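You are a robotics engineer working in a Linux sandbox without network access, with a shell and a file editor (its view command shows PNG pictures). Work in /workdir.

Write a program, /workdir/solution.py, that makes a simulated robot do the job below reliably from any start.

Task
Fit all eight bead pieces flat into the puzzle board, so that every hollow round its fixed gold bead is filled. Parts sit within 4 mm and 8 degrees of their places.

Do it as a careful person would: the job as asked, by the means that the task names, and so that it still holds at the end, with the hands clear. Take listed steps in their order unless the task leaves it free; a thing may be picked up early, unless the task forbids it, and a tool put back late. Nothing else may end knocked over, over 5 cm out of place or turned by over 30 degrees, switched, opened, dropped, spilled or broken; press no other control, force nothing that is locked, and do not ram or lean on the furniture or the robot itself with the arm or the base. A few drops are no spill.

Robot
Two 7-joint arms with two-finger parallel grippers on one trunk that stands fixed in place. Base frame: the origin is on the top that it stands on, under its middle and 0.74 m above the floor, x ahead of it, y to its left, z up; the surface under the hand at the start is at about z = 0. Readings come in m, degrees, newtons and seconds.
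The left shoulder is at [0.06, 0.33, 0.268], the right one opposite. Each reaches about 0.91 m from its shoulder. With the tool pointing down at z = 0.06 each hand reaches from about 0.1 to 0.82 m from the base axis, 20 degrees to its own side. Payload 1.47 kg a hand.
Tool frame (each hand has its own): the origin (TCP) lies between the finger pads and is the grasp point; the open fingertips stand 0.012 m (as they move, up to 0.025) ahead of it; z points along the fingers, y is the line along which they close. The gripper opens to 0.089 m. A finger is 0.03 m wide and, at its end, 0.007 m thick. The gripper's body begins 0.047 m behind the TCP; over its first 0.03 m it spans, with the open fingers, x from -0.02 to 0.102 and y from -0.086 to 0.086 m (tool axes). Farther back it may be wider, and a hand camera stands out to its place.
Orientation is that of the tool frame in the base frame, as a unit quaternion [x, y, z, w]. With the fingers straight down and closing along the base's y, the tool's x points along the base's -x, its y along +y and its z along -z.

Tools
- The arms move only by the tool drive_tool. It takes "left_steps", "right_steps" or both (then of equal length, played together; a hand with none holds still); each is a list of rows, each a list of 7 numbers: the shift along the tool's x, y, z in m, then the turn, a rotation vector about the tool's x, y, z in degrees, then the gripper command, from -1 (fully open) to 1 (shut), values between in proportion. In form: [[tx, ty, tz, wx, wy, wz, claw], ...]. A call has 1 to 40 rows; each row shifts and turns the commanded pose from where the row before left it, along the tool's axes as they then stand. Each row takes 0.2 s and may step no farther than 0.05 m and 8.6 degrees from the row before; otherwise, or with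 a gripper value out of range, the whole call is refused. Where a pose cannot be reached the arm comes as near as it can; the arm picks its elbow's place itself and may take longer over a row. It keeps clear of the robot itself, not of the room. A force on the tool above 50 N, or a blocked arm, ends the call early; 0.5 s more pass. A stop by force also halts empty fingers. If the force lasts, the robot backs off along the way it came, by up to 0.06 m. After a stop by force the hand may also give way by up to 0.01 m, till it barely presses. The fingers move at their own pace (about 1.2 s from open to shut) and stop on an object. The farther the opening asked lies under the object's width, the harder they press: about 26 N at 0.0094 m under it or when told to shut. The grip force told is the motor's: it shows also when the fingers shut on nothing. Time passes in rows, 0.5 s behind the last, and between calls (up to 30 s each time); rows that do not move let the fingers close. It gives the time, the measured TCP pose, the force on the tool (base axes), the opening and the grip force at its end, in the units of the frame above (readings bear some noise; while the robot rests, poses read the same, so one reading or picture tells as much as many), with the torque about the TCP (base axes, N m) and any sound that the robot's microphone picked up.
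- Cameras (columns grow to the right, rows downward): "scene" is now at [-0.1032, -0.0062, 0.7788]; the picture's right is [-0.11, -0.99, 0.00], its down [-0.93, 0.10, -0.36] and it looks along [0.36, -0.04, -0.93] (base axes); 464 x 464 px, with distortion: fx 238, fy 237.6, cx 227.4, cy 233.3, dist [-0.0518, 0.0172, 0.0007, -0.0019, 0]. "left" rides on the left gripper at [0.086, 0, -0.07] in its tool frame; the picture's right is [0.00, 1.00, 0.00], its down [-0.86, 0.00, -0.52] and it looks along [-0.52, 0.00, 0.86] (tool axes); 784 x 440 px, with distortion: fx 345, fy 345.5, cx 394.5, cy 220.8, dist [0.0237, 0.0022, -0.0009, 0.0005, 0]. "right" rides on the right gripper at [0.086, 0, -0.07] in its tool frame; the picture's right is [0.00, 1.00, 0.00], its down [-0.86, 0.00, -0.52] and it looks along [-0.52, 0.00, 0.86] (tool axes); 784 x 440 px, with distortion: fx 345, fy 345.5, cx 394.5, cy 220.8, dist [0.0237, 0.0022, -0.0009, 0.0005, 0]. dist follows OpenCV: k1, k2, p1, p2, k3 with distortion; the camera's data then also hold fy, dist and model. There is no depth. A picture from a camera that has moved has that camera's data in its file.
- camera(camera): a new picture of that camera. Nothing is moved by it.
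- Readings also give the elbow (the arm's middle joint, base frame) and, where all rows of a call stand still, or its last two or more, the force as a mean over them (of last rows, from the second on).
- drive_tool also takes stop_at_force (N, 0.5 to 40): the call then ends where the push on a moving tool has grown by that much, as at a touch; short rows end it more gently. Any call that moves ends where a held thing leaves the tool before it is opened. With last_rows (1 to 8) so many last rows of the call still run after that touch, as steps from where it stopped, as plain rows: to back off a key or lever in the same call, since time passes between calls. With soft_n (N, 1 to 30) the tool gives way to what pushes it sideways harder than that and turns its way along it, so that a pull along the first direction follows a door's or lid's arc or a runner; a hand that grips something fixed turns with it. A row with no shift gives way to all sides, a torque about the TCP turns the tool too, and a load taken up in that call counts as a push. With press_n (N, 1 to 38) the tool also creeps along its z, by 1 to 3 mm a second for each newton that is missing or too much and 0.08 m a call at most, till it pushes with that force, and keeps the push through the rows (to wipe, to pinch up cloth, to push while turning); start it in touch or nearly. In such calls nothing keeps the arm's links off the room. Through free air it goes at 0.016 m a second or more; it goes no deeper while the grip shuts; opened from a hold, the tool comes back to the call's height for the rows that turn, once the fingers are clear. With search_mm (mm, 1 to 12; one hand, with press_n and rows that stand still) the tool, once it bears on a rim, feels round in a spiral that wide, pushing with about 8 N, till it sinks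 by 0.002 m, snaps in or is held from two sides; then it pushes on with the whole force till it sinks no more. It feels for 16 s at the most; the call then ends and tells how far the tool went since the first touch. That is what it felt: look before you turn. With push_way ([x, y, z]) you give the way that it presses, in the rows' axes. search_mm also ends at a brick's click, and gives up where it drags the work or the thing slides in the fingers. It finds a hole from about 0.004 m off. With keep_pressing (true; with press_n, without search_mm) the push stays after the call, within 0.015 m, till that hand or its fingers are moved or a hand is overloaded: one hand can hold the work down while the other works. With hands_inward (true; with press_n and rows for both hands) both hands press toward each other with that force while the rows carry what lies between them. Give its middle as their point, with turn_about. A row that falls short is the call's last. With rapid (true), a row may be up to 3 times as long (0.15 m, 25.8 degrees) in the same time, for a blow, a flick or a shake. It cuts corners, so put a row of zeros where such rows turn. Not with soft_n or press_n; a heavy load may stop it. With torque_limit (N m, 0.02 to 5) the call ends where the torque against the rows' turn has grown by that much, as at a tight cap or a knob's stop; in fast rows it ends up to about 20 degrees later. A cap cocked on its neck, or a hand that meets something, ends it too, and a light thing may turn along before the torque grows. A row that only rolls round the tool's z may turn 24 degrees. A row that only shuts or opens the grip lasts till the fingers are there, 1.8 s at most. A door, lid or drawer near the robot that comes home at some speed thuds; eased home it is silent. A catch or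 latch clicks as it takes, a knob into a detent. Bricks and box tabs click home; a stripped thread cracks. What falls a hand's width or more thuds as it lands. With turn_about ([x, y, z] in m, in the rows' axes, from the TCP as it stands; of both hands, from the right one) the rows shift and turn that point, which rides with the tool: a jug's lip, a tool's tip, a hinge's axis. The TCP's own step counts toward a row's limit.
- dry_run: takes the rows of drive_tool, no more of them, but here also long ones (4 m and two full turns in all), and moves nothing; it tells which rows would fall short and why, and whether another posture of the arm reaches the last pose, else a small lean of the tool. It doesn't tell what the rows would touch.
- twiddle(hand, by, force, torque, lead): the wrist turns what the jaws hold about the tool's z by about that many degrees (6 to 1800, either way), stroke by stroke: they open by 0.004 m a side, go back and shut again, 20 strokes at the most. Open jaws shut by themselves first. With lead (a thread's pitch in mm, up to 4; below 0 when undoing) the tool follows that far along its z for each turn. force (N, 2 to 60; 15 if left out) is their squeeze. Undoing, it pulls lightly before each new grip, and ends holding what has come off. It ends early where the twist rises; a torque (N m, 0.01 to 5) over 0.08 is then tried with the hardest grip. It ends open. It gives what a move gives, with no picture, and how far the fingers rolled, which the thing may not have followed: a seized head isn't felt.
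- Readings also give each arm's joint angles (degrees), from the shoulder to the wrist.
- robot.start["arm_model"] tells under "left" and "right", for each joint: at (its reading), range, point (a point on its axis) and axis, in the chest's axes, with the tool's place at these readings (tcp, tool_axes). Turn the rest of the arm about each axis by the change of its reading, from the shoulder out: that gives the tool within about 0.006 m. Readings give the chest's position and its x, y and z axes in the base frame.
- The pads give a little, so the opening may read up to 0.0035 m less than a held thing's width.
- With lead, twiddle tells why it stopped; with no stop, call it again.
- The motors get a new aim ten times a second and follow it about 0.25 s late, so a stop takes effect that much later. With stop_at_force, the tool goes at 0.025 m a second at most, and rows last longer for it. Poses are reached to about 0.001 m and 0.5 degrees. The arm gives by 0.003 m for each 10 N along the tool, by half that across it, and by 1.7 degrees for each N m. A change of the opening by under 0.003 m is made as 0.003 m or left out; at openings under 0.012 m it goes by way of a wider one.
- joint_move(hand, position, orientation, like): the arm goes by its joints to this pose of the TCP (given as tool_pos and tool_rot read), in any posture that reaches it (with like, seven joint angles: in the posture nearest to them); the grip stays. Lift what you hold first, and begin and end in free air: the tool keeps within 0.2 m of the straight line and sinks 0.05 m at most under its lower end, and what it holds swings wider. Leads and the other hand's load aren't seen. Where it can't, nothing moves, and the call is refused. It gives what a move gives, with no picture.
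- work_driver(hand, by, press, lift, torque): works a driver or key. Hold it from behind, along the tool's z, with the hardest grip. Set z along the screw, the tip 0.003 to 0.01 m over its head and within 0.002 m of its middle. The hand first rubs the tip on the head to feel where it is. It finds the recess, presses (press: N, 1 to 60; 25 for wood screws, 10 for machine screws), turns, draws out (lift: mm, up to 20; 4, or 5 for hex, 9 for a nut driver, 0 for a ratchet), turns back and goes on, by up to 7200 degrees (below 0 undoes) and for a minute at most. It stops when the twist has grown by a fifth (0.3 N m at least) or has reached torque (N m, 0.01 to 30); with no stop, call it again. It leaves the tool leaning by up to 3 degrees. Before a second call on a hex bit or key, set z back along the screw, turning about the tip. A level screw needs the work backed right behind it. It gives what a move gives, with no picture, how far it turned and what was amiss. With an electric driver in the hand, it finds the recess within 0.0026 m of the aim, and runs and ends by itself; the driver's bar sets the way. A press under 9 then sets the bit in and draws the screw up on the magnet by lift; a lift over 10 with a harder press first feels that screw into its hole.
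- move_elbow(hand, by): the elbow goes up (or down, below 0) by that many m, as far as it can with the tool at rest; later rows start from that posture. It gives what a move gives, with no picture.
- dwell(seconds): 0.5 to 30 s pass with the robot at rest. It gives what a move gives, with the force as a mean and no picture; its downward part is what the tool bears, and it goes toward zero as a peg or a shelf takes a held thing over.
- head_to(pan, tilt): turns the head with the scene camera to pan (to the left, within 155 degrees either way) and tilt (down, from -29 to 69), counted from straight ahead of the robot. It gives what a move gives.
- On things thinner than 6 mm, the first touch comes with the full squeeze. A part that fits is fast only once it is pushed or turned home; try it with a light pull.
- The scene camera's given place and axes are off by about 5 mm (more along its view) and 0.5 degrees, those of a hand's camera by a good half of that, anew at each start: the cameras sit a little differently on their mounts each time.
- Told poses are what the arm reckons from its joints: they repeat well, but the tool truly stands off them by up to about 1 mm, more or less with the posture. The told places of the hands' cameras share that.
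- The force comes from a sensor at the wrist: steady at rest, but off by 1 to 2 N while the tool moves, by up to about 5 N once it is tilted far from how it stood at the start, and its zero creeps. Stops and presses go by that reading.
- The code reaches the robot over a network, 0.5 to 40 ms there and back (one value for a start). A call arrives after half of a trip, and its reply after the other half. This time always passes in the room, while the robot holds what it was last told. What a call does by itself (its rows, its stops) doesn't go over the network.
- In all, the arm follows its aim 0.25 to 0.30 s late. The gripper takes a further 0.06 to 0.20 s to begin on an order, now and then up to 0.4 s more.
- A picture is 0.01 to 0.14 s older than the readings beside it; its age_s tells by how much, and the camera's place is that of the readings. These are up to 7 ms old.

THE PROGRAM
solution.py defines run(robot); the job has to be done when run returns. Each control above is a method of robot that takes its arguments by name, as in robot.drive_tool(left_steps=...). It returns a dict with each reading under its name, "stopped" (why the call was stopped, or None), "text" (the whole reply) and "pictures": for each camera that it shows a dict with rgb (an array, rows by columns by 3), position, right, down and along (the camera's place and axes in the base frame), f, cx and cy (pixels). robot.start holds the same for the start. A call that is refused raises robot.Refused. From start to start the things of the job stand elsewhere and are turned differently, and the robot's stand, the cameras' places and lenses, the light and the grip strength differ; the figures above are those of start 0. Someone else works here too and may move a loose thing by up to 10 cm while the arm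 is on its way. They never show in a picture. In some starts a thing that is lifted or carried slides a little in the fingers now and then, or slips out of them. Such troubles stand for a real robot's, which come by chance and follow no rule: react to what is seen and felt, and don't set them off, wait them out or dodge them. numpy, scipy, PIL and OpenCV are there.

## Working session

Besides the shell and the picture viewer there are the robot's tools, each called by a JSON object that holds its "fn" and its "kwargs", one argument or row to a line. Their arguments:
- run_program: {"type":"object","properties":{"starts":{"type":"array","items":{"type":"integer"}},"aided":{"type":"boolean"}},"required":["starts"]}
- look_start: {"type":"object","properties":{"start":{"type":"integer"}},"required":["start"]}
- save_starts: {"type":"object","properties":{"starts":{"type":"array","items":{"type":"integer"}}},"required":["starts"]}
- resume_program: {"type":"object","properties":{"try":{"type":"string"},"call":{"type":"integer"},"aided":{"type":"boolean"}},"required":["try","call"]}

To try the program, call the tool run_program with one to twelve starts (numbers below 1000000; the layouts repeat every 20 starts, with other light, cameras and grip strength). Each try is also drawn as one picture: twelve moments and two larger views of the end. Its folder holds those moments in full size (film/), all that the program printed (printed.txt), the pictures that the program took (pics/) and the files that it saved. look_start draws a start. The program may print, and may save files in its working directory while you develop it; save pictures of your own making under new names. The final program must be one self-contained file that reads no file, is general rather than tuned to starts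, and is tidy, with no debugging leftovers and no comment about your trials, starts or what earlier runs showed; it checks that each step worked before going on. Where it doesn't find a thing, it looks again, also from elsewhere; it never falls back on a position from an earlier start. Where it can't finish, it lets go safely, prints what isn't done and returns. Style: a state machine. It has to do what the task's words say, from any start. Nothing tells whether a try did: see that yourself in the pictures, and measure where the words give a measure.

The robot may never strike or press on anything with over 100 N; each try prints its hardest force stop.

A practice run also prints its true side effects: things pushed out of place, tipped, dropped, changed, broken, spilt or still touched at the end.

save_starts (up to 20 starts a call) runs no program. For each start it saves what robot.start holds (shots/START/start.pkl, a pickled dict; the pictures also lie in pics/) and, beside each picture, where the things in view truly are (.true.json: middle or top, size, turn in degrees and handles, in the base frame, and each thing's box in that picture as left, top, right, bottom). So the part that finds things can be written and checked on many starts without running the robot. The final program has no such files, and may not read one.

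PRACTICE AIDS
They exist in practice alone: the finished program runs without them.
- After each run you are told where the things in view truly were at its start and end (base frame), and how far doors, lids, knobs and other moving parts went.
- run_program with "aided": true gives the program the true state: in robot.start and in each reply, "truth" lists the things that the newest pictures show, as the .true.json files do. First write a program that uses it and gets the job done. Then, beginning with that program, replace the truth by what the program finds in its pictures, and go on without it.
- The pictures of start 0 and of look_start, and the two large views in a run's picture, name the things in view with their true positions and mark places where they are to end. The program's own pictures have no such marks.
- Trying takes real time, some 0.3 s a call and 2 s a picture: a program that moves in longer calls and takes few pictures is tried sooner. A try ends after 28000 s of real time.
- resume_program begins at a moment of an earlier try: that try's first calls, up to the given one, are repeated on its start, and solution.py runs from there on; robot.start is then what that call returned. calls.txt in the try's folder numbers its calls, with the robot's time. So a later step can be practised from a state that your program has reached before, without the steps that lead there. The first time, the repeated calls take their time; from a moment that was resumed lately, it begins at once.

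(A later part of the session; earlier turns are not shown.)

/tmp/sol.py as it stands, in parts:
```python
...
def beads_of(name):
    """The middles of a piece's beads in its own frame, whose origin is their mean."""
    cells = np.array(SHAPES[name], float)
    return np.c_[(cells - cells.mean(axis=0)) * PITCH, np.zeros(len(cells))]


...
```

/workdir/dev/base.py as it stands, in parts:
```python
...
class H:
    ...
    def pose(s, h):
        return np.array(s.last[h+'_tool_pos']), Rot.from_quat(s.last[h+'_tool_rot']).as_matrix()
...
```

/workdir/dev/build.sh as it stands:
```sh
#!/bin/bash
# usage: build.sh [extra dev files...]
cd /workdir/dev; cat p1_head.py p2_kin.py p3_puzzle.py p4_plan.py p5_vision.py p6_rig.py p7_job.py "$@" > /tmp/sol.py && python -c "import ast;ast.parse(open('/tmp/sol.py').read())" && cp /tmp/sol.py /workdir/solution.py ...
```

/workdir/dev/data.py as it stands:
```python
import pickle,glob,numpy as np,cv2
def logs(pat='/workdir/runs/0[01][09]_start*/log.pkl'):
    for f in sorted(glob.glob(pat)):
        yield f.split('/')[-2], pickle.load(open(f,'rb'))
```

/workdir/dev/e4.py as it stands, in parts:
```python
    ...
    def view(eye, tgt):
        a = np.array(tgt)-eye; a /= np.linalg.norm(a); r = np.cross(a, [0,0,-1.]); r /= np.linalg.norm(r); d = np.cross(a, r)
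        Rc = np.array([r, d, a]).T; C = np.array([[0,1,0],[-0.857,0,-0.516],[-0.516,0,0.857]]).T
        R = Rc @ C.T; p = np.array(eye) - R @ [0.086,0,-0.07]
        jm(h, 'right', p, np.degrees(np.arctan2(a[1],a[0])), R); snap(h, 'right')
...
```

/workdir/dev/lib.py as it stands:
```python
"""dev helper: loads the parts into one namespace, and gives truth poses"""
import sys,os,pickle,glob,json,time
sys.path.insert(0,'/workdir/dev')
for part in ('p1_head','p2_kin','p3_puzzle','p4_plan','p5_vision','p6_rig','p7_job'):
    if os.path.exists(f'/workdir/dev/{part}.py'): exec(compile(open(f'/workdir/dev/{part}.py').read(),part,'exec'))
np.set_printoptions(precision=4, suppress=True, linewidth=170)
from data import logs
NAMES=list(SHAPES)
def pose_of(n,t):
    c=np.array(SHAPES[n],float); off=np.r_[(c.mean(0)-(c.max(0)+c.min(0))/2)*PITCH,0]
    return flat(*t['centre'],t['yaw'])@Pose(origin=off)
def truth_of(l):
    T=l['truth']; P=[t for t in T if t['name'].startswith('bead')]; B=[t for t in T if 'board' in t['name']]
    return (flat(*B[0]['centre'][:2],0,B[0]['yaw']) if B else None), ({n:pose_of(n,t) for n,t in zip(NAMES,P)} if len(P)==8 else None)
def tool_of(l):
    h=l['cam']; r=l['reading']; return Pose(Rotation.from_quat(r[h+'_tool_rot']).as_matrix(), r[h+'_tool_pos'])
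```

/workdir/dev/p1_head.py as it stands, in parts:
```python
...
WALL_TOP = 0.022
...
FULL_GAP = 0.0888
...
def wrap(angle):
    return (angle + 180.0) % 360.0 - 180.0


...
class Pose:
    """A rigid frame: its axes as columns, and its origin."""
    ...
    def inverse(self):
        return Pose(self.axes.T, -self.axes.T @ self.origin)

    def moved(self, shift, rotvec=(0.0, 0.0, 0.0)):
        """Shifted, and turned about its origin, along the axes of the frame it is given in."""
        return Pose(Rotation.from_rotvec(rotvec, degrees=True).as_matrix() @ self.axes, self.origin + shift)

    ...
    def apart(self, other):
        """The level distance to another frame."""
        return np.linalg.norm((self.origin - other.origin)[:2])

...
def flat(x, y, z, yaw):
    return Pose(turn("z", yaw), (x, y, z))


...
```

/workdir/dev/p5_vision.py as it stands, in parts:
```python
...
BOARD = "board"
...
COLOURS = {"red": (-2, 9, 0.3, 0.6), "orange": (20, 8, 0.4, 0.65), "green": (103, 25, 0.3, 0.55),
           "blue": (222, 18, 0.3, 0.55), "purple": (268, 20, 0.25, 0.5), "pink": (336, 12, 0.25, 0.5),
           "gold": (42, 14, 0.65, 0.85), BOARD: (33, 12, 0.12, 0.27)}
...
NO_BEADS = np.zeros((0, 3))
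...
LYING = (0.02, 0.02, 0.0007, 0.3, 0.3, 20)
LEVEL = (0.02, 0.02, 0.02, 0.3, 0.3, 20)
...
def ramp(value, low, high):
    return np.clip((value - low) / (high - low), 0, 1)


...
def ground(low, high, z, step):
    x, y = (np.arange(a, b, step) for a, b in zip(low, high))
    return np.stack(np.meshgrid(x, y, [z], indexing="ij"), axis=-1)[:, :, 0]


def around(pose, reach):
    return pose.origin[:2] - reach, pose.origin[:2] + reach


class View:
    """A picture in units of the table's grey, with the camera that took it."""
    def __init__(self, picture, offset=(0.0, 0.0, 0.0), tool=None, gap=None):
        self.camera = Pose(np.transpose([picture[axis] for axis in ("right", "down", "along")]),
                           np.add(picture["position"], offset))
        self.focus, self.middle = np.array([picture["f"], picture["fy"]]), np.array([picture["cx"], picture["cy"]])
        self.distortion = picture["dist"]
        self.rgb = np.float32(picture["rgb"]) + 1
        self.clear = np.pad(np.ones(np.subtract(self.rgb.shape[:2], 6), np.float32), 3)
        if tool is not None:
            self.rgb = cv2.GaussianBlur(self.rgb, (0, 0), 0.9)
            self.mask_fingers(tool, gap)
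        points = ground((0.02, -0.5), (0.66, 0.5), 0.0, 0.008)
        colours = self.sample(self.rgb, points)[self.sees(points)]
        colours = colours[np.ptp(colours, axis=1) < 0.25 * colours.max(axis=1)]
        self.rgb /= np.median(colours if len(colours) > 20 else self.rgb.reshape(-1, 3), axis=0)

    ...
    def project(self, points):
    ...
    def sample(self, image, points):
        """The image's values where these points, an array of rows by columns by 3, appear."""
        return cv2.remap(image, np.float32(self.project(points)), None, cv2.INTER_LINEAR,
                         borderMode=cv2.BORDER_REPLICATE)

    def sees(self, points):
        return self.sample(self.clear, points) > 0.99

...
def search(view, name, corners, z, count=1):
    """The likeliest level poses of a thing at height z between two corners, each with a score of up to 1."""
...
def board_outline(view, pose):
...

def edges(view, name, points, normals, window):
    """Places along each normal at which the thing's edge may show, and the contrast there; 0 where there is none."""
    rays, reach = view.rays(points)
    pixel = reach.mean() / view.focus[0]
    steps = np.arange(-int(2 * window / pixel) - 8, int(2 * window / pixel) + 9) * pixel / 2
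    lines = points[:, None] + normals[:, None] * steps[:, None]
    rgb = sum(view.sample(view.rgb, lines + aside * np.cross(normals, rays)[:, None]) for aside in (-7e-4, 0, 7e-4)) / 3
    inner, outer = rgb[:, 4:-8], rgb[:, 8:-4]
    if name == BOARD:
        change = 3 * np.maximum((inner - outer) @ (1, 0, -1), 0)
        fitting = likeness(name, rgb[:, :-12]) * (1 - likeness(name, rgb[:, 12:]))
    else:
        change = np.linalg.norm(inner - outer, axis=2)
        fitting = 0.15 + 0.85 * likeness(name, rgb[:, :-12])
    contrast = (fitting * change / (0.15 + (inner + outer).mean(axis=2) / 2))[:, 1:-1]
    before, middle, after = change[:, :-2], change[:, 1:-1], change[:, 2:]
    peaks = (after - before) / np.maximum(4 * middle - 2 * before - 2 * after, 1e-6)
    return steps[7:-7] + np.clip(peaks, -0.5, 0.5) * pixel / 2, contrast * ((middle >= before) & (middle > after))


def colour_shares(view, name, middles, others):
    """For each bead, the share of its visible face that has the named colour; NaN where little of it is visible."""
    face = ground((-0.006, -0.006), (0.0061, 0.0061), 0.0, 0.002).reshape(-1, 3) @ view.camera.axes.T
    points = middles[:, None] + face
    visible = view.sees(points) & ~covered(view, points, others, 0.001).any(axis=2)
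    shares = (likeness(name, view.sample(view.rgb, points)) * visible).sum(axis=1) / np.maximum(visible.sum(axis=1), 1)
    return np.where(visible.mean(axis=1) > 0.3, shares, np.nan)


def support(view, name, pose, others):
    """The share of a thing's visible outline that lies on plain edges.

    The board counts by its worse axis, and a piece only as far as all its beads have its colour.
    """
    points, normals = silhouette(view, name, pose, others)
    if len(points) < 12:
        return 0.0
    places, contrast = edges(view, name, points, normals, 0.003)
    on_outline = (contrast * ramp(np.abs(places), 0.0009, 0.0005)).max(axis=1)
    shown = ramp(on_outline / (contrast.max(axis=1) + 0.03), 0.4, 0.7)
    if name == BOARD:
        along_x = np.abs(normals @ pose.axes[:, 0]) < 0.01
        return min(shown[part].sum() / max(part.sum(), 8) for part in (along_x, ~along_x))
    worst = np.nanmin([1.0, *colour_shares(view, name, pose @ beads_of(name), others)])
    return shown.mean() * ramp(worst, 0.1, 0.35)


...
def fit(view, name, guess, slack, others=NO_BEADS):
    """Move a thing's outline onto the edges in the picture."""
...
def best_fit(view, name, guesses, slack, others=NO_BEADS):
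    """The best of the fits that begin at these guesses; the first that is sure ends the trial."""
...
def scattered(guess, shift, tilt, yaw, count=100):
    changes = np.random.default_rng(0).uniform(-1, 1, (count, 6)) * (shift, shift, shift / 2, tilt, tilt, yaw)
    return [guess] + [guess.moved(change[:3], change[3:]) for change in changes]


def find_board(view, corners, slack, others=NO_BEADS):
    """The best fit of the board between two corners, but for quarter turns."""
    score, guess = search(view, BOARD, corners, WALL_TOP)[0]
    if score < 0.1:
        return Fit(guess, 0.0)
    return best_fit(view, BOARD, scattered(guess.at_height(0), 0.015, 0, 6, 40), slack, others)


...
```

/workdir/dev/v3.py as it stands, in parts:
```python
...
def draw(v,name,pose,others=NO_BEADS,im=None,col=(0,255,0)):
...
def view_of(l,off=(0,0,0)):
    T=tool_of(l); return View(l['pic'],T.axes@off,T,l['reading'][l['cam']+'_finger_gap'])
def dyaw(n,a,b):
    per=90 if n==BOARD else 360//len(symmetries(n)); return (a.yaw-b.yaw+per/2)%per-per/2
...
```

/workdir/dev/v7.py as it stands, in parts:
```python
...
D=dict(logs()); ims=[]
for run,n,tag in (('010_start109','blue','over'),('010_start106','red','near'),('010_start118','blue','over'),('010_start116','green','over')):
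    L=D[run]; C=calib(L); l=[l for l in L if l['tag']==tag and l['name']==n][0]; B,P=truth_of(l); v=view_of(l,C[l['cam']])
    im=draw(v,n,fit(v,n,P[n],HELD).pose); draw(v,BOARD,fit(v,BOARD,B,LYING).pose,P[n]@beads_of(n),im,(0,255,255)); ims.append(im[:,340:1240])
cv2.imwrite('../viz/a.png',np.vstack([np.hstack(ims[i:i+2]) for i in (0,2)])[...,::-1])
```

```bash
cd /workdir/dev; cat > v10.py <<'EOF'
from v3 import *
tiles=[]; H={}
for run,L in logs():
    if len(L)<10: continue
    for l in L:
        if l['tag'] not in('done','over','near','high','low','lifted'): continue
        B,P=truth_of(l); n=l['name']
        if not P or B is None: continue
        v=view_of(l); f=best_fit(v,n,scattered(P[n],0.008,0,2,30),LEVEL); b=f.pose@beads_of(n)
        sh=colour_shares(v,n,b,NO_BEADS)
        face = ground((-0.006, -0.006), (0.0061, 0.0061), 0.0, 0.002).reshape(-1, 3) @ v.camera.axes.T
        rgb=v.sample(v.rgb,b[:,None]+face)[v.sees(b[:,None]+face)]; hsv=cv2.cvtColor(rgb[None],cv2.COLOR_RGB2HSV)[0]
        H.setdefault(n,{}).setdefault(run,[]).append([*np.percentile(wrap(hsv[:,0]-COLOURS.get(n,[0])[0]),[10,50,90]),*np.percentile(hsv[:,1],[10,50])])
        if np.nanmin(sh)<0.55 and len(tiles)<15:
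            u=np.int32(v.project(f.pose.origin)); im=np.pad(l['pic']['rgb'],((130,130),(130,130),(0,0)))[u[1]:u[1]+260,u[0]:u[0]+260].copy()
            cv2.putText(im,f'{run[-3:]} {n} {l["tag"]} {np.nanmin(sh):.2f}',(2,14),0,0.5,(0,255,0)); tiles.append(im)
for n in H:
    print(n,COLOURS.get(n))
    a=np.vstack(list(H[n].values())); print('   min',np.round(a.min(0),2),'max',np.round(a.max(0),2))
while len(tiles)%5: tiles.append(np.zeros_like(tiles[0]))
cv2.imwrite('../viz/a.png',np.vstack([np.hstack(tiles[i:i+5]) for i in range(0,len(tiles),5)])[...,::-1])
EOF
python v10.py
```

```text
black None
   min [-148.39  -69.48   19.22    0.02    0.04] max [ 12.2   31.21 108.99   0.12   0.32]
blue (222, 18, 0.3, 0.55)
   min [-2.18 -0.55  1.91  0.35  0.75] max [-0.22  2.9  11.51  0.71  0.84]
purple (268, 20, 0.25, 0.5)
   min [-3.24  2.18  3.4   0.48  0.71] max [ 3.78  7.48 14.71  0.63  0.78]
pink (336, 12, 0.25, 0.5)
   min [-1.48  0.7   1.83  0.58  0.68] max [ 3.05  9.5  19.03  0.67  0.79]
red (-2, 9, 0.3, 0.6)
   min [-2.27 -0.53  0.52  0.6   0.83] max [1.19 2.26 5.02 0.8  0.92]
orange (20, 8, 0.4, 0.65)
   min [-14.88  -7.56  -2.66   0.08   0.86] max [-1.49  1.6   3.08  0.83  0.96]
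green (103, 25, 0.3, 0.55)
   min [-9.62 -3.41  0.87  0.58  0.85] max [ 1.06  4.1  10.29  0.8   0.95]
white None
   min [ 1.53 26.64 34.12  0.02  0.04] max [33.49 42.32 62.12  0.11  0.21]
```

View /workdir/viz/a.png

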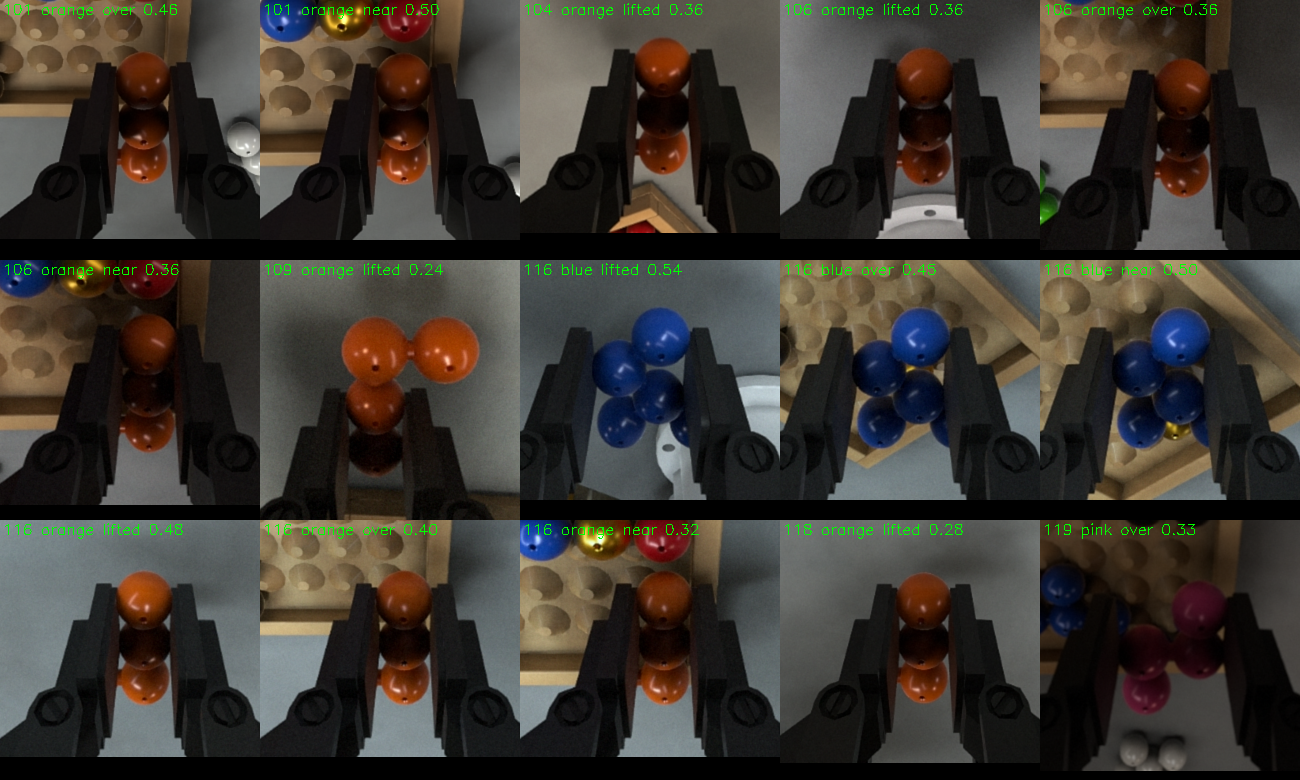

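```bash
cd /workdir/dev
python - <<'EOF'
s=open('p5_vision.py').read()
s=s.replace('''        if tool is not None:
            self.rgb = cv2.GaussianBlur''','''        self.shaded = tool is not None and gap < FULL_GAP - 0.01     # fingers that hold a piece darken its beads
        if tool is not None:
            self.rgb = cv2.GaussianBlur''')
s=s.replace('''    return shown.mean() * ramp(worst, 0.1, 0.35)''','''    return shown.mean() * (1.0 if view.shaded else ramp(worst, 0.1, 0.35))''')
open('p5_vision.py','w').write(s)
EOF
printf '\n\n' >> p3_puzzle.py; for f in p1_head p2_kin p3_puzzle p4_plan p5_vision p6_rig; do python - <<EOF
s=open('$f.py').read().strip('\n')+'\n\n\n'; open('$f.py','w').write(s)
EOF
done; ./build.sh dbg.py
```

```text
1486 /workdir/solution.py
```

{"fn": "run_program", "kwargs": {
  "starts": [108,118],
  "aided": true
}}

```text
start 108: the program ran to its end; ended at 278 s after 211 calls; force stops 0; side effects: none; picture: runs/011_start108/film.png
truly, at the start (base frame, m): puzzle board middle [0.467, 0.045, 0.015], turned -124.0 degrees; bead puzzle piece middle [0.188, 0.06, 0.01], turned -117.0 degrees; bead puzzle piece middle [0.269, 0.255, 0.01], turned 86.0 degrees; bead puzzle piece middle [0.294, -0.141, 0.01], turned 27.0 degrees; bead puzzle piece middle [0.415, 0.308, 0.01], turned -162.0 degrees; bead puzzle piece middle [0.289, 0.094, 0.01], turned -115.0 degrees; bead puzzle piece middle [0.204, -0.07, 0.01], turned 166.0 degrees; bead puzzle piece middle [0.288, -0.333, 0.01], turned 124.0 degrees; bead puzzle piece middle [0.202, 0.145, 0.01], turned 172.0 degrees; stock box middle [0.695, 0.536, 0.075], turned -92.0 degrees; stock box middle [0.695, 0.54, 0.025], turned -85.0 degrees
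truly, at the end (base frame, m): puzzle board middle [0.467, 0.045, 0.015], turned -124.0 degrees; bead puzzle piece middle [0.509, 0.053, 0.02], turned -124.0 degrees; bead puzzle piece middle [0.483, -0.004, 0.02], turned -124.0 degrees; bead puzzle piece middle [0.493, 0.065, 0.02], turned -125.0 degrees; bead puzzle piece middle [0.458, 0.014, 0.02], turned -124.0 degrees; bead puzzle piece middle [0.452, 0.042, 0.02], turned -123.0 degrees; bead puzzle piece middle [0.456, 0.102, 0.02], turned -123.0 degrees; bead puzzle piece middle [0.439, 0.077, 0.02], turned -123.0 degrees; bead puzzle piece middle [0.41, 0.034, 0.02], turned 144.0 degrees
    0s #0 SURVEY[cpu 2.8] missing []
    4s #1 CALIBRATE l board p30 (0,) []
   12s #2 SURVEY missing []
   16s #3 CALIBRATE l board p30 (0,) [ 0.9  1.1 -3.2]
   24s #6 INSPECT l board p30 (0,) board (0.4675 0.0454 0.0000 y56.1 t0.0) seated 0 loose-on [] missing []
   26s #7 CALIBRATE r black p70 w40 f0.0  [ 1.2  0.5 -1.8]
   40s #10 APPROACH r black p70 w40 f0.0  pi ca in ch ok
   70s #16 APPROACH r blue p70 w40 f0.5  pi ca in ch ok
   97s #22 APPROACH r purple p70 w41 f0.5  pi ca in ch ok
  122s #28 APPROACH l pink p145 w40 f0.5  pi ca in ch ok
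  155s #34 APPROACH l red p145 w61 f0.5  pi ca in ch ok
  180s #41 APPROACH r orange p145 w34 f1.0  pi ca in ch ok
  221s #47 APPROACH l green p30 w41 f0.5  pi ca in ch ok
  249s #53 APPROACH l white p30 w49 f1.0  pi ca in ch ok
  271s #59 INSPECT l board p30 (-30,) board (0.4672 0.0448 0.0000 y56.1 t0.0) seated 8 loose-on [] missing []
Done: all eight pieces are seated in the board.
  274s #60 FINISH end 278s

start 118: the program ran to its end; ended at 289 s after 230 calls; force stops 0; side effects: none; picture: runs/011_start118/film.png
truly, at the start (base frame, m): puzzle board middle [0.315, 0.034, 0.015], turned 153.0 degrees; bead puzzle piece middle [0.113, 0.214, 0.01], turned 60.0 degrees; bead puzzle piece middle [0.297, -0.218, 0.01], turned -115.0 degrees; bead puzzle piece middle [0.537, 0.175, 0.01], turned -145.0 degrees; bead puzzle piece middle [0.471, -0.124, 0.01], turned 153.0 degrees; bead puzzle piece middle [0.515, -0.259, 0.01], turned -22.0 degrees; bead puzzle piece middle [0.407, 0.199, 0.01], turned -154.0 degrees; bead puzzle piece middle [0.288, 0.359, 0.01], turned -163.0 degrees; bead puzzle piece middle [0.527, 0.084, 0.01], turned 55.0 degrees
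truly, at the end (base frame, m): puzzle board middle [0.315, 0.034, 0.015], turned 153.0 degrees; bead puzzle piece middle [0.329, -0.007, 0.02], turned 153.0 degrees; bead puzzle piece middle [0.27, 0.011, 0.02], turned 154.0 degrees; bead puzzle piece middle [0.338, 0.011, 0.02], turned 153.0 degrees; bead puzzle piece middle [0.283, 0.039, 0.02], turned 153.0 degrees; bead puzzle piece middle [0.311, 0.048, 0.02], turned 62.0 degrees; bead puzzle piece middle [0.371, 0.052, 0.02], turned 153.0 degrees; bead puzzle piece middle [0.344, 0.066, 0.02], turned 153.0 degrees; bead puzzle piece middle [0.298, 0.09, 0.02], turned 153.0 degrees
    0s #0 SURVEY missing []
    5s #1 CALIBRATE l board p30 (0,) []
   16s #4 SURVEY missing []
   19s #5 CALIBRATE l board p30 (0,) [ 4.7 -1.5 -9.5]
   28s #8 INSPECT l board p30 (0,) board (0.3144 0.0337 0.0000 y63.3 t0.0) seated 0 loose-on [] missing []
   30s #9 APPROACH l black p30 w40 f0.0  pi ca in ch ok
   54s #15 APPROACH l blue p30 w61 f0.5  pi ca in ch ok
   81s #21 APPROACH l purple p30 w41 f0.5  pi ca in ch ok
  106s #27 APPROACH l pink p30 w40 f0.5  (0.2874 0.3585 0.0100 y16.9 t0.0)
  110s #28 APPROACH l pink p30 w40 f3.2 RELOC(0.4000 0.1400 0.0100 y-0.0 t0.0) pi ca SET_DOWN
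  135s #32 APPROACH l pink p30 w40 f0.5  pi ca in ch ok
  156s #38 CALIBRATE r red p145 w20 f0.0  [ 4.2  2.1 -6.2]
  171s #41 APPROACH r red p145 w20 f0.0 [cpu 2.5] pi ca in ch ok
  205s #47 APPROACH r orange p145 w20 f0.0  pi ca in ch ok
  229s #53 APPROACH r green p145 w40 f0.5  pi ca in ch ok
  254s #59 APPROACH r white p145 w49 f1.0  pi ca in ch ok
  279s #65 INSPECT r board p145 (0,) board (0.3143 0.0345 0.0000 y62.9 t0.0) seated 8 loose-on [] missing []
Done: all eight pieces are seated in the board.
  281s #66 FINISH end 289s
```

```bash
cd /workdir/dev; cat > dl.py <<'EOF'
from v3 import *
def load(run):
    L=pickle.load(open(glob.glob(f'/workdir/runs/{run}*/log.pkl')[0],'rb'))
    for l in L:
        l['pic']=dict(l['pic']); l['pic']['rgb']=cv2.imdecode(l['pic']['rgb'],1); l['where']={k:Pose(*v) for k,v in l['where'].items()}
    return L
def vw(l):
    return View(l['pic']) if l['cam']=='scene' else view_of(l,l['offsets'].get(l['cam'],np.zeros(3)))
def tile(ims,n=2,f=0.5,out='/workdir/viz/a.png'):
    ims=[cv2.resize(i,None,fx=f,fy=f,interpolation=cv2.INTER_AREA) for i in ims]; h=max(i.shape[0] for i in ims); w=max(i.shape[1] for i in ims)
    ims=[np.pad(i,((0,h-i.shape[0]),(0,w-i.shape[1]),(0,0))) for i in ims]
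    while len(ims)%n: ims.append(np.zeros_like(ims[0]))
    cv2.imwrite(out,np.vstack([np.hstack(ims[i:i+n]) for i in range(0,len(ims),n)])[...,::-1])
EOF
cat > a1.py <<'EOF'
from dl import *
ims=[]
for run in ('011_start108','011_start118'):
    L=load(run)
    for k,l in enumerate(L):
        if l['tag']!='CALIBRATE': continue
        v=vw(l); c=around(l['where'][BOARD],0.13); s,g=search(v,BOARD,c,WALL_TOP)[0]; f=find_board(v,c,LEVEL); B,P=truth_of(l)
        print(run,k,l['cam'],'score %.2f'%s,'guess err',np.round((g.origin-B.origin)[:2]*1e3),'sup %.2f'%f.support,np.round((f.pose.origin-B.origin)*1e3,1),round(dyaw(BOARD,f.pose,B),1))
        if f.support<0.8: ims.append(draw(v,BOARD,f.pose))
tile(ims[:4])
EOF
python a1.py
```

```text
011_start108 1 left score 0.85 guess err [ 1. -1.] sup 0.58 [ 1.9 -0.1 -2.9] 0.2
011_start108 3 left score 0.83 guess err [ 1. -1.] sup 1.00 [ 1.2  0.7 -3. ] 0.1
011_start108 4 left score 0.87 guess err [3. 1.] sup 1.00 [ 0.4  1.5 -3.2] 0.1
011_start108 5 left score 0.89 guess err [1. 3.] sup 0.79 [-0.9  0.5 -3.4] 0.1
011_start108 7 right score 0.92 guess err [0. 0.] sup 1.00 [-1.4  1.5 -2. ] -0.3
011_start108 8 right score 0.93 guess err [0. 2.] sup 1.00 [-1.9 -0.5 -1.9] -0.4
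011_start108 9 right score 0.89 guess err [-2.  0.] sup 0.60 [-0.7 -0.9 -1.7] -0.4
011_start118 1 left score 0.78 guess err [-3. -2.] sup 0.91 [ 1.1  4.9 -9.2] 0.2
011_start118 2 left score 0.79 guess err [ 1. -2.] sup 1.00 [-4.3  1.9 -8.8] 0.4
011_start118 3 left score 0.72 guess err [1. 0.] sup 0.50 [-3.7 -4.7 -9. ] 0.2
011_start118 5 left score 0.77 guess err [-3. -2.] sup 1.00 [-1.   5.  -9.5] 0.3
011_start118 6 left score 0.79 guess err [-1. -2.] sup 1.00 [-4.6  2.2 -9.1] 0.2
011_start118 7 left score 0.70 guess err [ 1. -2.] sup 0.91 [-5.1 -1.3 -9.8] 0.4
011_start118 38 right score 0.79 guess err [-0.  3.] sup 1.00 [-3.8  3.9 -6. ] 0.0
011_start118 39 right score 0.86 guess err [-2.  3.] sup 1.00 [-5.1 -1.9 -6.4] -0.0
011_start118 40 right score 0.87 guess err [-2. -1.] sup 1.00 [ 0.4 -3.8 -6.2] -0.1
```

View /workdir/viz/a.png

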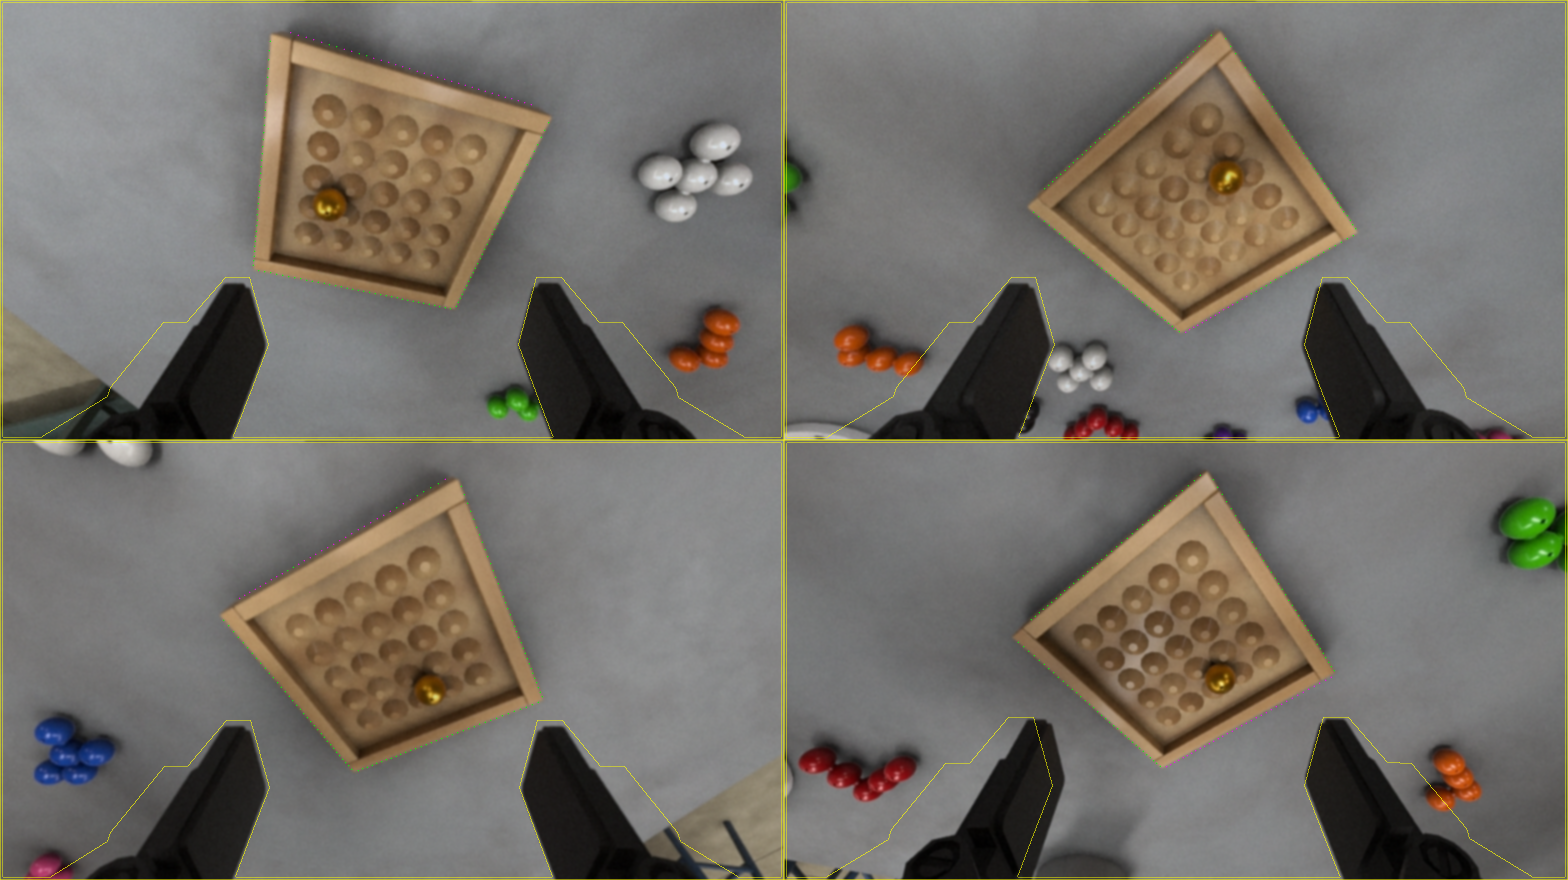

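```bash
cd /workdir/dev; cat > a2.py <<'EOF'
from dl import *
ims=[]
for run in ('011_start108','011_start118'):
    L=load(run)
    for k,l in enumerate(L):
        if l['tag'] not in('CALIBRATE','INSPECT'): continue
        v=vw(l); c=around(l['where'][BOARD],0.13); f=find_board(v,c,LEVEL); B,P=truth_of(l)
        p,n=board_outline(v,f.pose); pl,ct=edges(v,BOARD,p,n,0.003); out=''
        for q in range(4):
            sl=slice(35*q,35*q+35); j=ct[sl].argmax(1); r=pl[sl][np.arange(35),j]
            side=f.pose@flat(0,0,0,90*q); cam=side.inverse()@v.camera.origin
            out+=' | cy %4.0f res %5.2f %5.2f c %.2f'%(cam[1]*1e3,np.median(r[:17])*1e3,np.median(r[17:])*1e3,np.median(ct[sl].max(1)))
        print(run[-3:],k,'sup %.2f'%f.support,out)
        if k in(1,3) and f.support<0.8:
            im=draw(v,BOARD,f.pose); ims.append(im[0:700,400:1200])
tile(ims[:2],f=1)
EOF
python a2.py
```

```text
108 1 sup 0.58  | cy  -20 res  0.18  0.00 c 0.80 | cy   95 res -0.78 -2.47 c 0.51 | cy   20 res  0.06  0.08 c 0.78 | cy  -95 res -0.19 -0.04 c 0.72
108 3 sup 1.00  | cy  -60 res  0.07 -0.02 c 0.74 | cy   75 res  0.02 -0.06 c 0.97 | cy   60 res  0.01  0.01 c 0.92 | cy  -75 res -0.17  0.04 c 0.77
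108 4 sup 1.00  | cy -100 res -0.41 -0.34 c 0.68 | cy   -7 res  0.19  0.06 c 0.92 | cy  100 res -0.19 -0.15 c 0.75 | cy    7 res  0.03  0.15 c 0.90
108 5 sup 0.79  | cy  -62 res  0.07  0.14 c 0.71 | cy  -90 res -0.34 -0.84 c 0.76 | cy   62 res  0.10  0.01 c 1.03 | cy   90 res -0.13 -0.22 c 0.69
108 6 sup 1.00  | cy -101 res -0.40 -0.33 c 0.67 | cy   -7 res  0.19  0.04 c 0.90 | cy  101 res -0.17 -0.15 c 0.76 | cy    7 res  0.05  0.19 c 0.90
108 7 sup 1.00  | cy -107 res -0.19 -0.12 c 0.62 | cy   -4 res  0.01  0.07 c 0.87 | cy  107 res -0.10 -0.11 c 0.78 | cy    4 res  0.13 -0.03 c 0.86
108 8 sup 1.00  | cy  -25 res  0.24  0.04 c 0.76 | cy -107 res -0.21 -0.17 c 0.73 | cy   25 res  0.03  0.07 c 0.96 | cy  107 res -0.13 -0.11 c 0.58
108 9 sup 0.60  | cy   94 res -1.11 -1.93 c 0.52 | cy  -51 res  0.08  0.02 c 0.83 | cy  -94 res -0.16 -0.02 c 0.67 | cy   51 res  0.01  0.05 c 0.84
108 59 sup 0.99  | cy  -92 res -0.12 -0.34 c 0.68 | cy   55 res  0.07  0.03 c 1.00 | cy   92 res -0.16 -0.12 c 0.71 | cy  -55 res  0.04  0.26 c 0.82
118 1 sup 0.91  | cy   13 res  0.06  0.06 c 0.99 | cy  113 res -0.26 -0.11 c 0.65 | cy  -13 res  0.07  0.04 c 0.94 | cy -113 res -0.66 -0.33 c 0.74
118 2 sup 1.00  | cy -103 res -0.35 -0.33 c 0.75 | cy   42 res  0.09  0.08 c 0.87 | cy  103 res -0.18 -0.15 c 0.58 | cy  -42 res  0.10  0.15 c 0.83
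118 3 sup 0.50  | cy  -65 res  0.16  0.29 c 0.66 | cy  -87 res -1.13 -1.01 c 0.75 | cy   65 res  0.06  0.03 c 1.11 | cy   87 res -0.10 -0.09 c 0.88
118 5 sup 1.00  | cy  -33 res  0.03  0.04 c 0.92 | cy  107 res -0.11 -0.06 c 0.60 | cy   33 res  0.09 -0.01 c 1.05 | cy -107 res -0.38 -0.11 c 0.75
118 6 sup 1.00  | cy -103 res -0.37 -0.30 c 0.74 | cy   43 res  0.07  0.07 c 0.87 | cy  103 res -0.20 -0.19 c 0.57 | cy  -43 res  0.11  0.10 c 0.83
118 7 sup 0.91  | cy  -98 res -0.17 -0.06 c 0.67 | cy  -49 res -0.00  0.07 c 0.75 | cy   98 res -0.04 -0.28 c 0.59 | cy   49 res  0.07 -0.03 c 1.05
118 8 sup 1.00  | cy -103 res -0.32 -0.30 c 0.75 | cy   43 res  0.08  0.08 c 0.89 | cy  103 res -0.19 -0.16 c 0.59 | cy  -43 res  0.15  0.12 c 0.84
118 38 sup 1.00  | cy -112 res -0.35 -0.31 c 0.73 | cy   -9 res  0.07  0.18 c 0.63 | cy  112 res -0.18 -0.14 c 0.64 | cy    9 res  0.07  0.05 c 0.95
118 39 sup 1.00  | cy  -17 res  0.09  0.08 c 0.78 | cy -109 res -0.37 -0.34 c 0.78 | cy   17 res  0.06  0.06 c 1.03 | cy  109 res -0.16 -0.15 c 0.57
118 40 sup 1.00  | cy  100 res -0.11 -0.15 c 0.68 | cy  -44 res  0.05  0.12 c 0.90 | cy -100 res -0.19 -0.27 c 0.77 | cy   44 res  0.05  0.04 c 1.04
118 65 sup 1.00  | cy  -17 res  0.05  0.12 c 0.79 | cy -110 res -0.40 -0.33 c 0.78 | cy   17 res  0.10  0.08 c 1.02 | cy  110 res -0.18 -0.12 c 0.57
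```

View /workdir/viz/a.png

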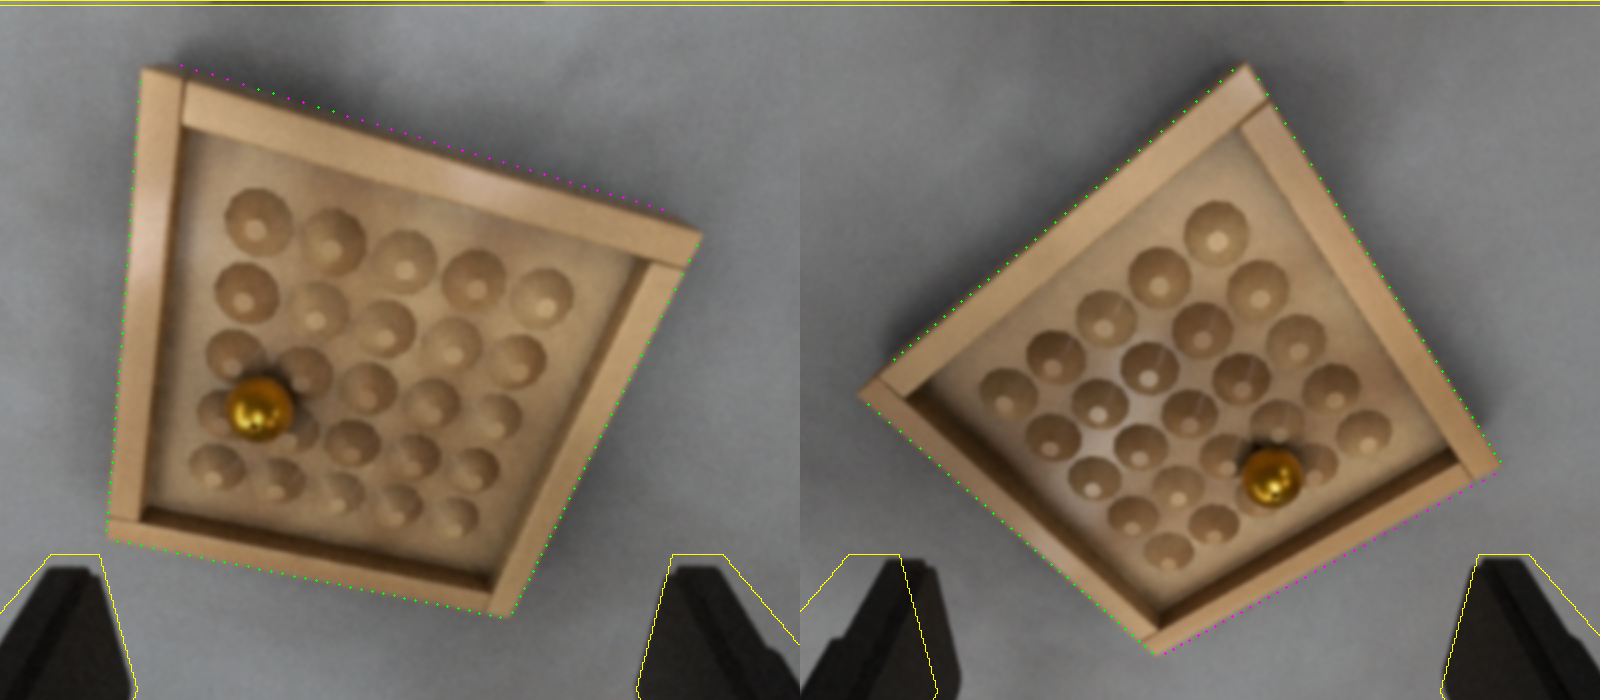

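```bash
cd /workdir/dev; cat > a3.py <<'EOF'
from dl import *
import lib
src=open('p5_vision.py').read(); base=src[src.index('def edges('):src.index('def colour_shares')]
OLD='''        change = 3 * np.maximum((inner - outer) @ (1, 0, -1), 0)
'''
def variant(eps,p):
    if eps is None: return base
    return base.replace(OLD,f'''        warmth = rgb @ (1, 0, -1) / (rgb.mean(axis=2) + {eps}) ** {p}
        change = 3 * np.maximum(warmth[:, 4:-8] - warmth[:, 8:-4], 0)
''')
S=[]
for run in ('011_start108','011_start118'):
    L=load(run); last={}
    for l in L: last.update(l['offsets'])
    for l in L:
        if l['cam']=='scene': continue
        B,P=truth_of(l)
        if B is None or not P or tool_of(l).apart(B)>0.08: continue
        S.append((run,l['tag'],view_of(l,last[l['cam']]),B,np.vstack([P[n]@beads_of(n) for n in P]),tool_of(l),l['cam']))
C={'009_start8':{'right':[0.8,-2.2,-2.4],'left':[2.9,-.1,-1.3]},'010_start101':{'right':[5.3,.2,-3.4],'left':[-1.1,.9,0]},'010_start104':{'right':[2.8,-2,1.1],'left':[.5,-1.2,-1.7]},'010_start106':{'left':[-3,.8,2.2],'right':[-.7,3.6,.3]},'010_start109':{'left':[-.2,0,-.4],'right':[-.6,.6,2.1]},'010_start116':{'left':[4.4,2.4,-1.7],'right':[-.7,-.6,-2.9]},'010_start119':{'left':[1.8,4.5,0],'right':[3.7,.8,-4.3]}}
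for run,L in logs():
    if run not in C: continue
    for l in L:
        if l['tag'] not in('over','near','done'): continue
        B,P=truth_of(l)
        if B is None or not P: continue
        S.append((run,l['tag'],view_of(l,np.array(C[run][l['cam']])/1e3),B,np.vstack([P[n]@beads_of(n) for n in P]),tool_of(l),l['cam']))
print(len(S))
for eps,p in ((None,1),(0.3,1),(0.1,1),(0.02,1)):
    exec(variant(eps,p),lib.__dict__); R={}
    for run,tag,v,B,beads,T,h in S:
        high=tag in('CALIBRATE','INSPECT')
        f=lib.fit(v,BOARD,B.moved((.002,-.002,0),(0,0,1)),LEVEL if high else LYING,beads); e=T.axes.T@(f.pose.origin-B.origin)*1e3
        R.setdefault({'CARRY':'over','INSERT':'near','CHECK':'done','INSPECT':'CALIBRATE'}.get(tag,tag),[]).append([*e,dyaw(BOARD,f.pose,B),f.support])
    print('eps',eps)
    for k,a in R.items():
        a=np.array(a); print('  ',k.ljust(10),len(a),'mean',np.round(a[:,:4].mean(0),2),'std',np.round(a[:,:4].std(0),2),'max',np.round(np.abs(a[:,:4]).max(0),1),'sup',np.round(np.percentile(a[:,4],[0,3,10,50]),2))
EOF
python a3.py
```

```text
237
eps None
   CALIBRATE  20 mean [ 0.01 -0.08 -0.07  0.07] std [0.46 0.54 0.25 0.23] max [1.  1.1 0.6 0.4] sup [0.5  0.53 0.57 1.  ]
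   over       73 mean [ 0.16 -0.05 -0.    0.04] std [0.91 0.71 0.26 0.44] max [2.5 2.  0.7 1. ] sup [0.38 0.6  0.79 1.  ]
   near       72 mean [-0.01 -0.07 -0.03  0.05] std [0.95 0.73 0.28 0.43] max [2.6 2.2 0.8 1.1] sup [0.5  0.64 0.8  1.  ]
   done       72 mean [ 0.26 -0.02 -0.01  0.06] std [0.83 0.69 0.25 0.43] max [2.4 1.8 0.7 1. ] sup [0.63 0.73 0.9  1.  ]
eps 0.3
   CALIBRATE  20 mean [ 0.21 -0.03 -0.66  0.08] std [0.46 0.51 0.28 0.22] max [1.2 1.  1.3 0.5] sup [0.5  0.63 0.79 0.96]
   over       73 mean [ 0.23 -0.07 -0.11  0.04] std [0.89 0.74 0.25 0.44] max [2.5 2.1 0.8 1. ] sup [0.38 0.6  0.79 0.99]
   near       72 mean [ 0.04 -0.08 -0.1   0.05] std [0.92 0.75 0.27 0.44] max [2.5 2.3 0.9 1.2] sup [0.5  0.72 0.81 1.  ]
   done       72 mean [ 0.32 -0.   -0.13  0.07] std [0.81 0.71 0.25 0.43] max [2.5 1.9 0.8 1.1] sup [0.67 0.73 0.91 1.  ]
eps 0.1
   CALIBRATE  20 mean [ 0.21 -0.04 -0.76  0.08] std [0.43 0.52 0.27 0.22] max [1.2 1.  1.4 0.5] sup [0.66 0.7  0.78 0.96]
   over       73 mean [ 0.25 -0.07 -0.13  0.04] std [0.88 0.74 0.25 0.45] max [2.5 2.1 0.8 1. ] sup [0.38 0.61 0.74 1.  ]
   near       72 mean [ 0.07 -0.08 -0.11  0.05] std [0.91 0.76 0.27 0.44] max [2.5 2.3 0.9 1.2] sup [0.5  0.73 0.81 1.  ]
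   done       72 mean [ 0.34  0.   -0.16  0.07] std [0.8  0.72 0.25 0.43] max [2.5 1.9 0.8 1.1] sup [0.67 0.73 0.89 1.  ]
eps 0.02
   CALIBRATE  20 mean [ 0.23 -0.04 -0.81  0.08] std [0.44 0.52 0.28 0.22] max [1.3 1.  1.5 0.5] sup [0.47 0.62 0.79 0.95]
   over       73 mean [ 0.26 -0.07 -0.14  0.04] std [0.88 0.75 0.25 0.45] max [2.5 2.1 0.9 1.1] sup [0.38 0.62 0.7  1.  ]
   near       72 mean [ 0.08 -0.08 -0.12  0.05] std [0.91 0.76 0.27 0.44] max [2.5 2.3 0.9 1.3] sup [0.5  0.73 0.79 1.  ]
   done       72 mean [ 0.35  0.   -0.17  0.07] std [0.8  0.73 0.25 0.43] max [2.6 1.9 0.8 1.1] sup [0.66 0.69 0.88 1.  ]
```

```bash
cd /workdir/dev; python - <<'EOF'
s=open('p5_vision.py').read()
s=s.replace('''    on_outline = (contrast * ramp(np.abs(places), 0.0009, 0.0005)).max(axis=1)
''','''    near = 0.002 if name == BOARD else 0.0005       # the board's shaded face shows as a second edge
    on_outline = (contrast * ramp(np.abs(places), 1.8 * near, near)).max(axis=1)
''')
open('p5_vision.py','w').write(s)
EOF
sed -i 's/for eps,p in ((None,1),(0.3,1),(0.1,1),(0.02,1)):/for eps,p in ((None,1),):/' a3.py; python a3.py; python a1.py | cut -c1-90; ./build.sh dbg.py
```

```text
237
eps None
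   CALIBRATE  20 mean [ 0.01 -0.08 -0.07  0.07] std [0.46 0.54 0.25 0.23] max [1.  1.1 0.6 0.4] sup [0.87 0.94 1.   1.  ]
   over       73 mean [ 0.16 -0.05 -0.    0.04] std [0.91 0.71 0.26 0.44] max [2.5 2.  0.7 1. ] sup [0.38 0.87 0.94 1.  ]
   near       72 mean [-0.01 -0.07 -0.03  0.05] std [0.95 0.73 0.28 0.43] max [2.6 2.2 0.8 1.1] sup [0.5  0.75 0.86 1.  ]
   done       72 mean [ 0.26 -0.02 -0.01  0.06] std [0.83 0.69 0.25 0.43] max [2.4 1.8 0.7 1. ] sup [0.94 0.99 1.   1.  ]
011_start108 1 left score 0.85 guess err [ 1. -1.] sup 0.85 [ 1.8 -0.2 -2.8] 0.2
011_start108 3 left score 0.83 guess err [ 1. -1.] sup 1.00 [ 1.2  0.7 -3. ] 0.1
011_start108 4 left score 0.87 guess err [3. 1.] sup 1.00 [ 0.4  1.5 -3.2] 0.1
011_start108 5 left score 0.89 guess err [1. 3.] sup 1.00 [-0.9  0.5 -3.4] 0.1
011_start108 7 right score 0.92 guess err [0. 0.] sup 1.00 [-1.4  1.5 -2. ] -0.3
011_start108 8 right score 0.93 guess err [0. 2.] sup 1.00 [-1.9 -0.5 -1.9] -0.4
011_start108 9 right score 0.89 guess err [-2.  0.] sup 1.00 [-0.8 -0.9 -1.6] -0.4
011_start118 1 left score 0.78 guess err [-3. -2.] sup 1.00 [ 1.1  4.9 -9.2] 0.2
011_start118 2 left score 0.79 guess err [ 1. -2.] sup 1.00 [-4.3  1.9 -8.8] 0.4
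011_start118 3 left score 0.72 guess err [1. 0.] sup 1.00 [-3.7 -4.7 -9. ] 0.2
011_start118 5 left score 0.77 guess err [-3. -2.] sup 1.00 [-1.   5.  -9.5] 0.3
011_start118 6 left score 0.79 guess err [-1. -2.] sup 1.00 [-4.6  2.2 -9.1] 0.2
011_start118 7 left score 0.70 guess err [ 1. -2.] sup 1.00 [-5.1 -1.3 -9.8] 0.4
011_start118 38 right score 0.79 guess err [-0.  3.] sup 1.00 [-3.8  3.9 -6. ] 0.0
011_start118 39 right score 0.86 guess err [-2.  3.] sup 1.00 [-5.1 -1.9 -6.4] -0.0
011_start118 40 right score 0.87 guess err [-2. -1.] sup 1.00 [ 0.4 -3.8 -6.2] -0.1
1487 /workdir/solution.pyTraceback (most recent call last):
  File "/workdir/dev/a1.py", line 10, in <module>
    tile(ims[:4])
    ~~~~^^^^^^^^^
  File "/workdir/dev/dl.py", line 10, in tile
    ims=[cv2.resize(i,None,fx=f,fy=f,interpolation=cv2.INTER_AREA) for i in ims]; h=max(i.shape[0] for i in ims); w=max(i.shape[1] for i in ims)
                                                                                    ~~~^^^^^^^^^^^^^^^^^^^^^^^^^
ValueError: max() iterable argument is empty
```

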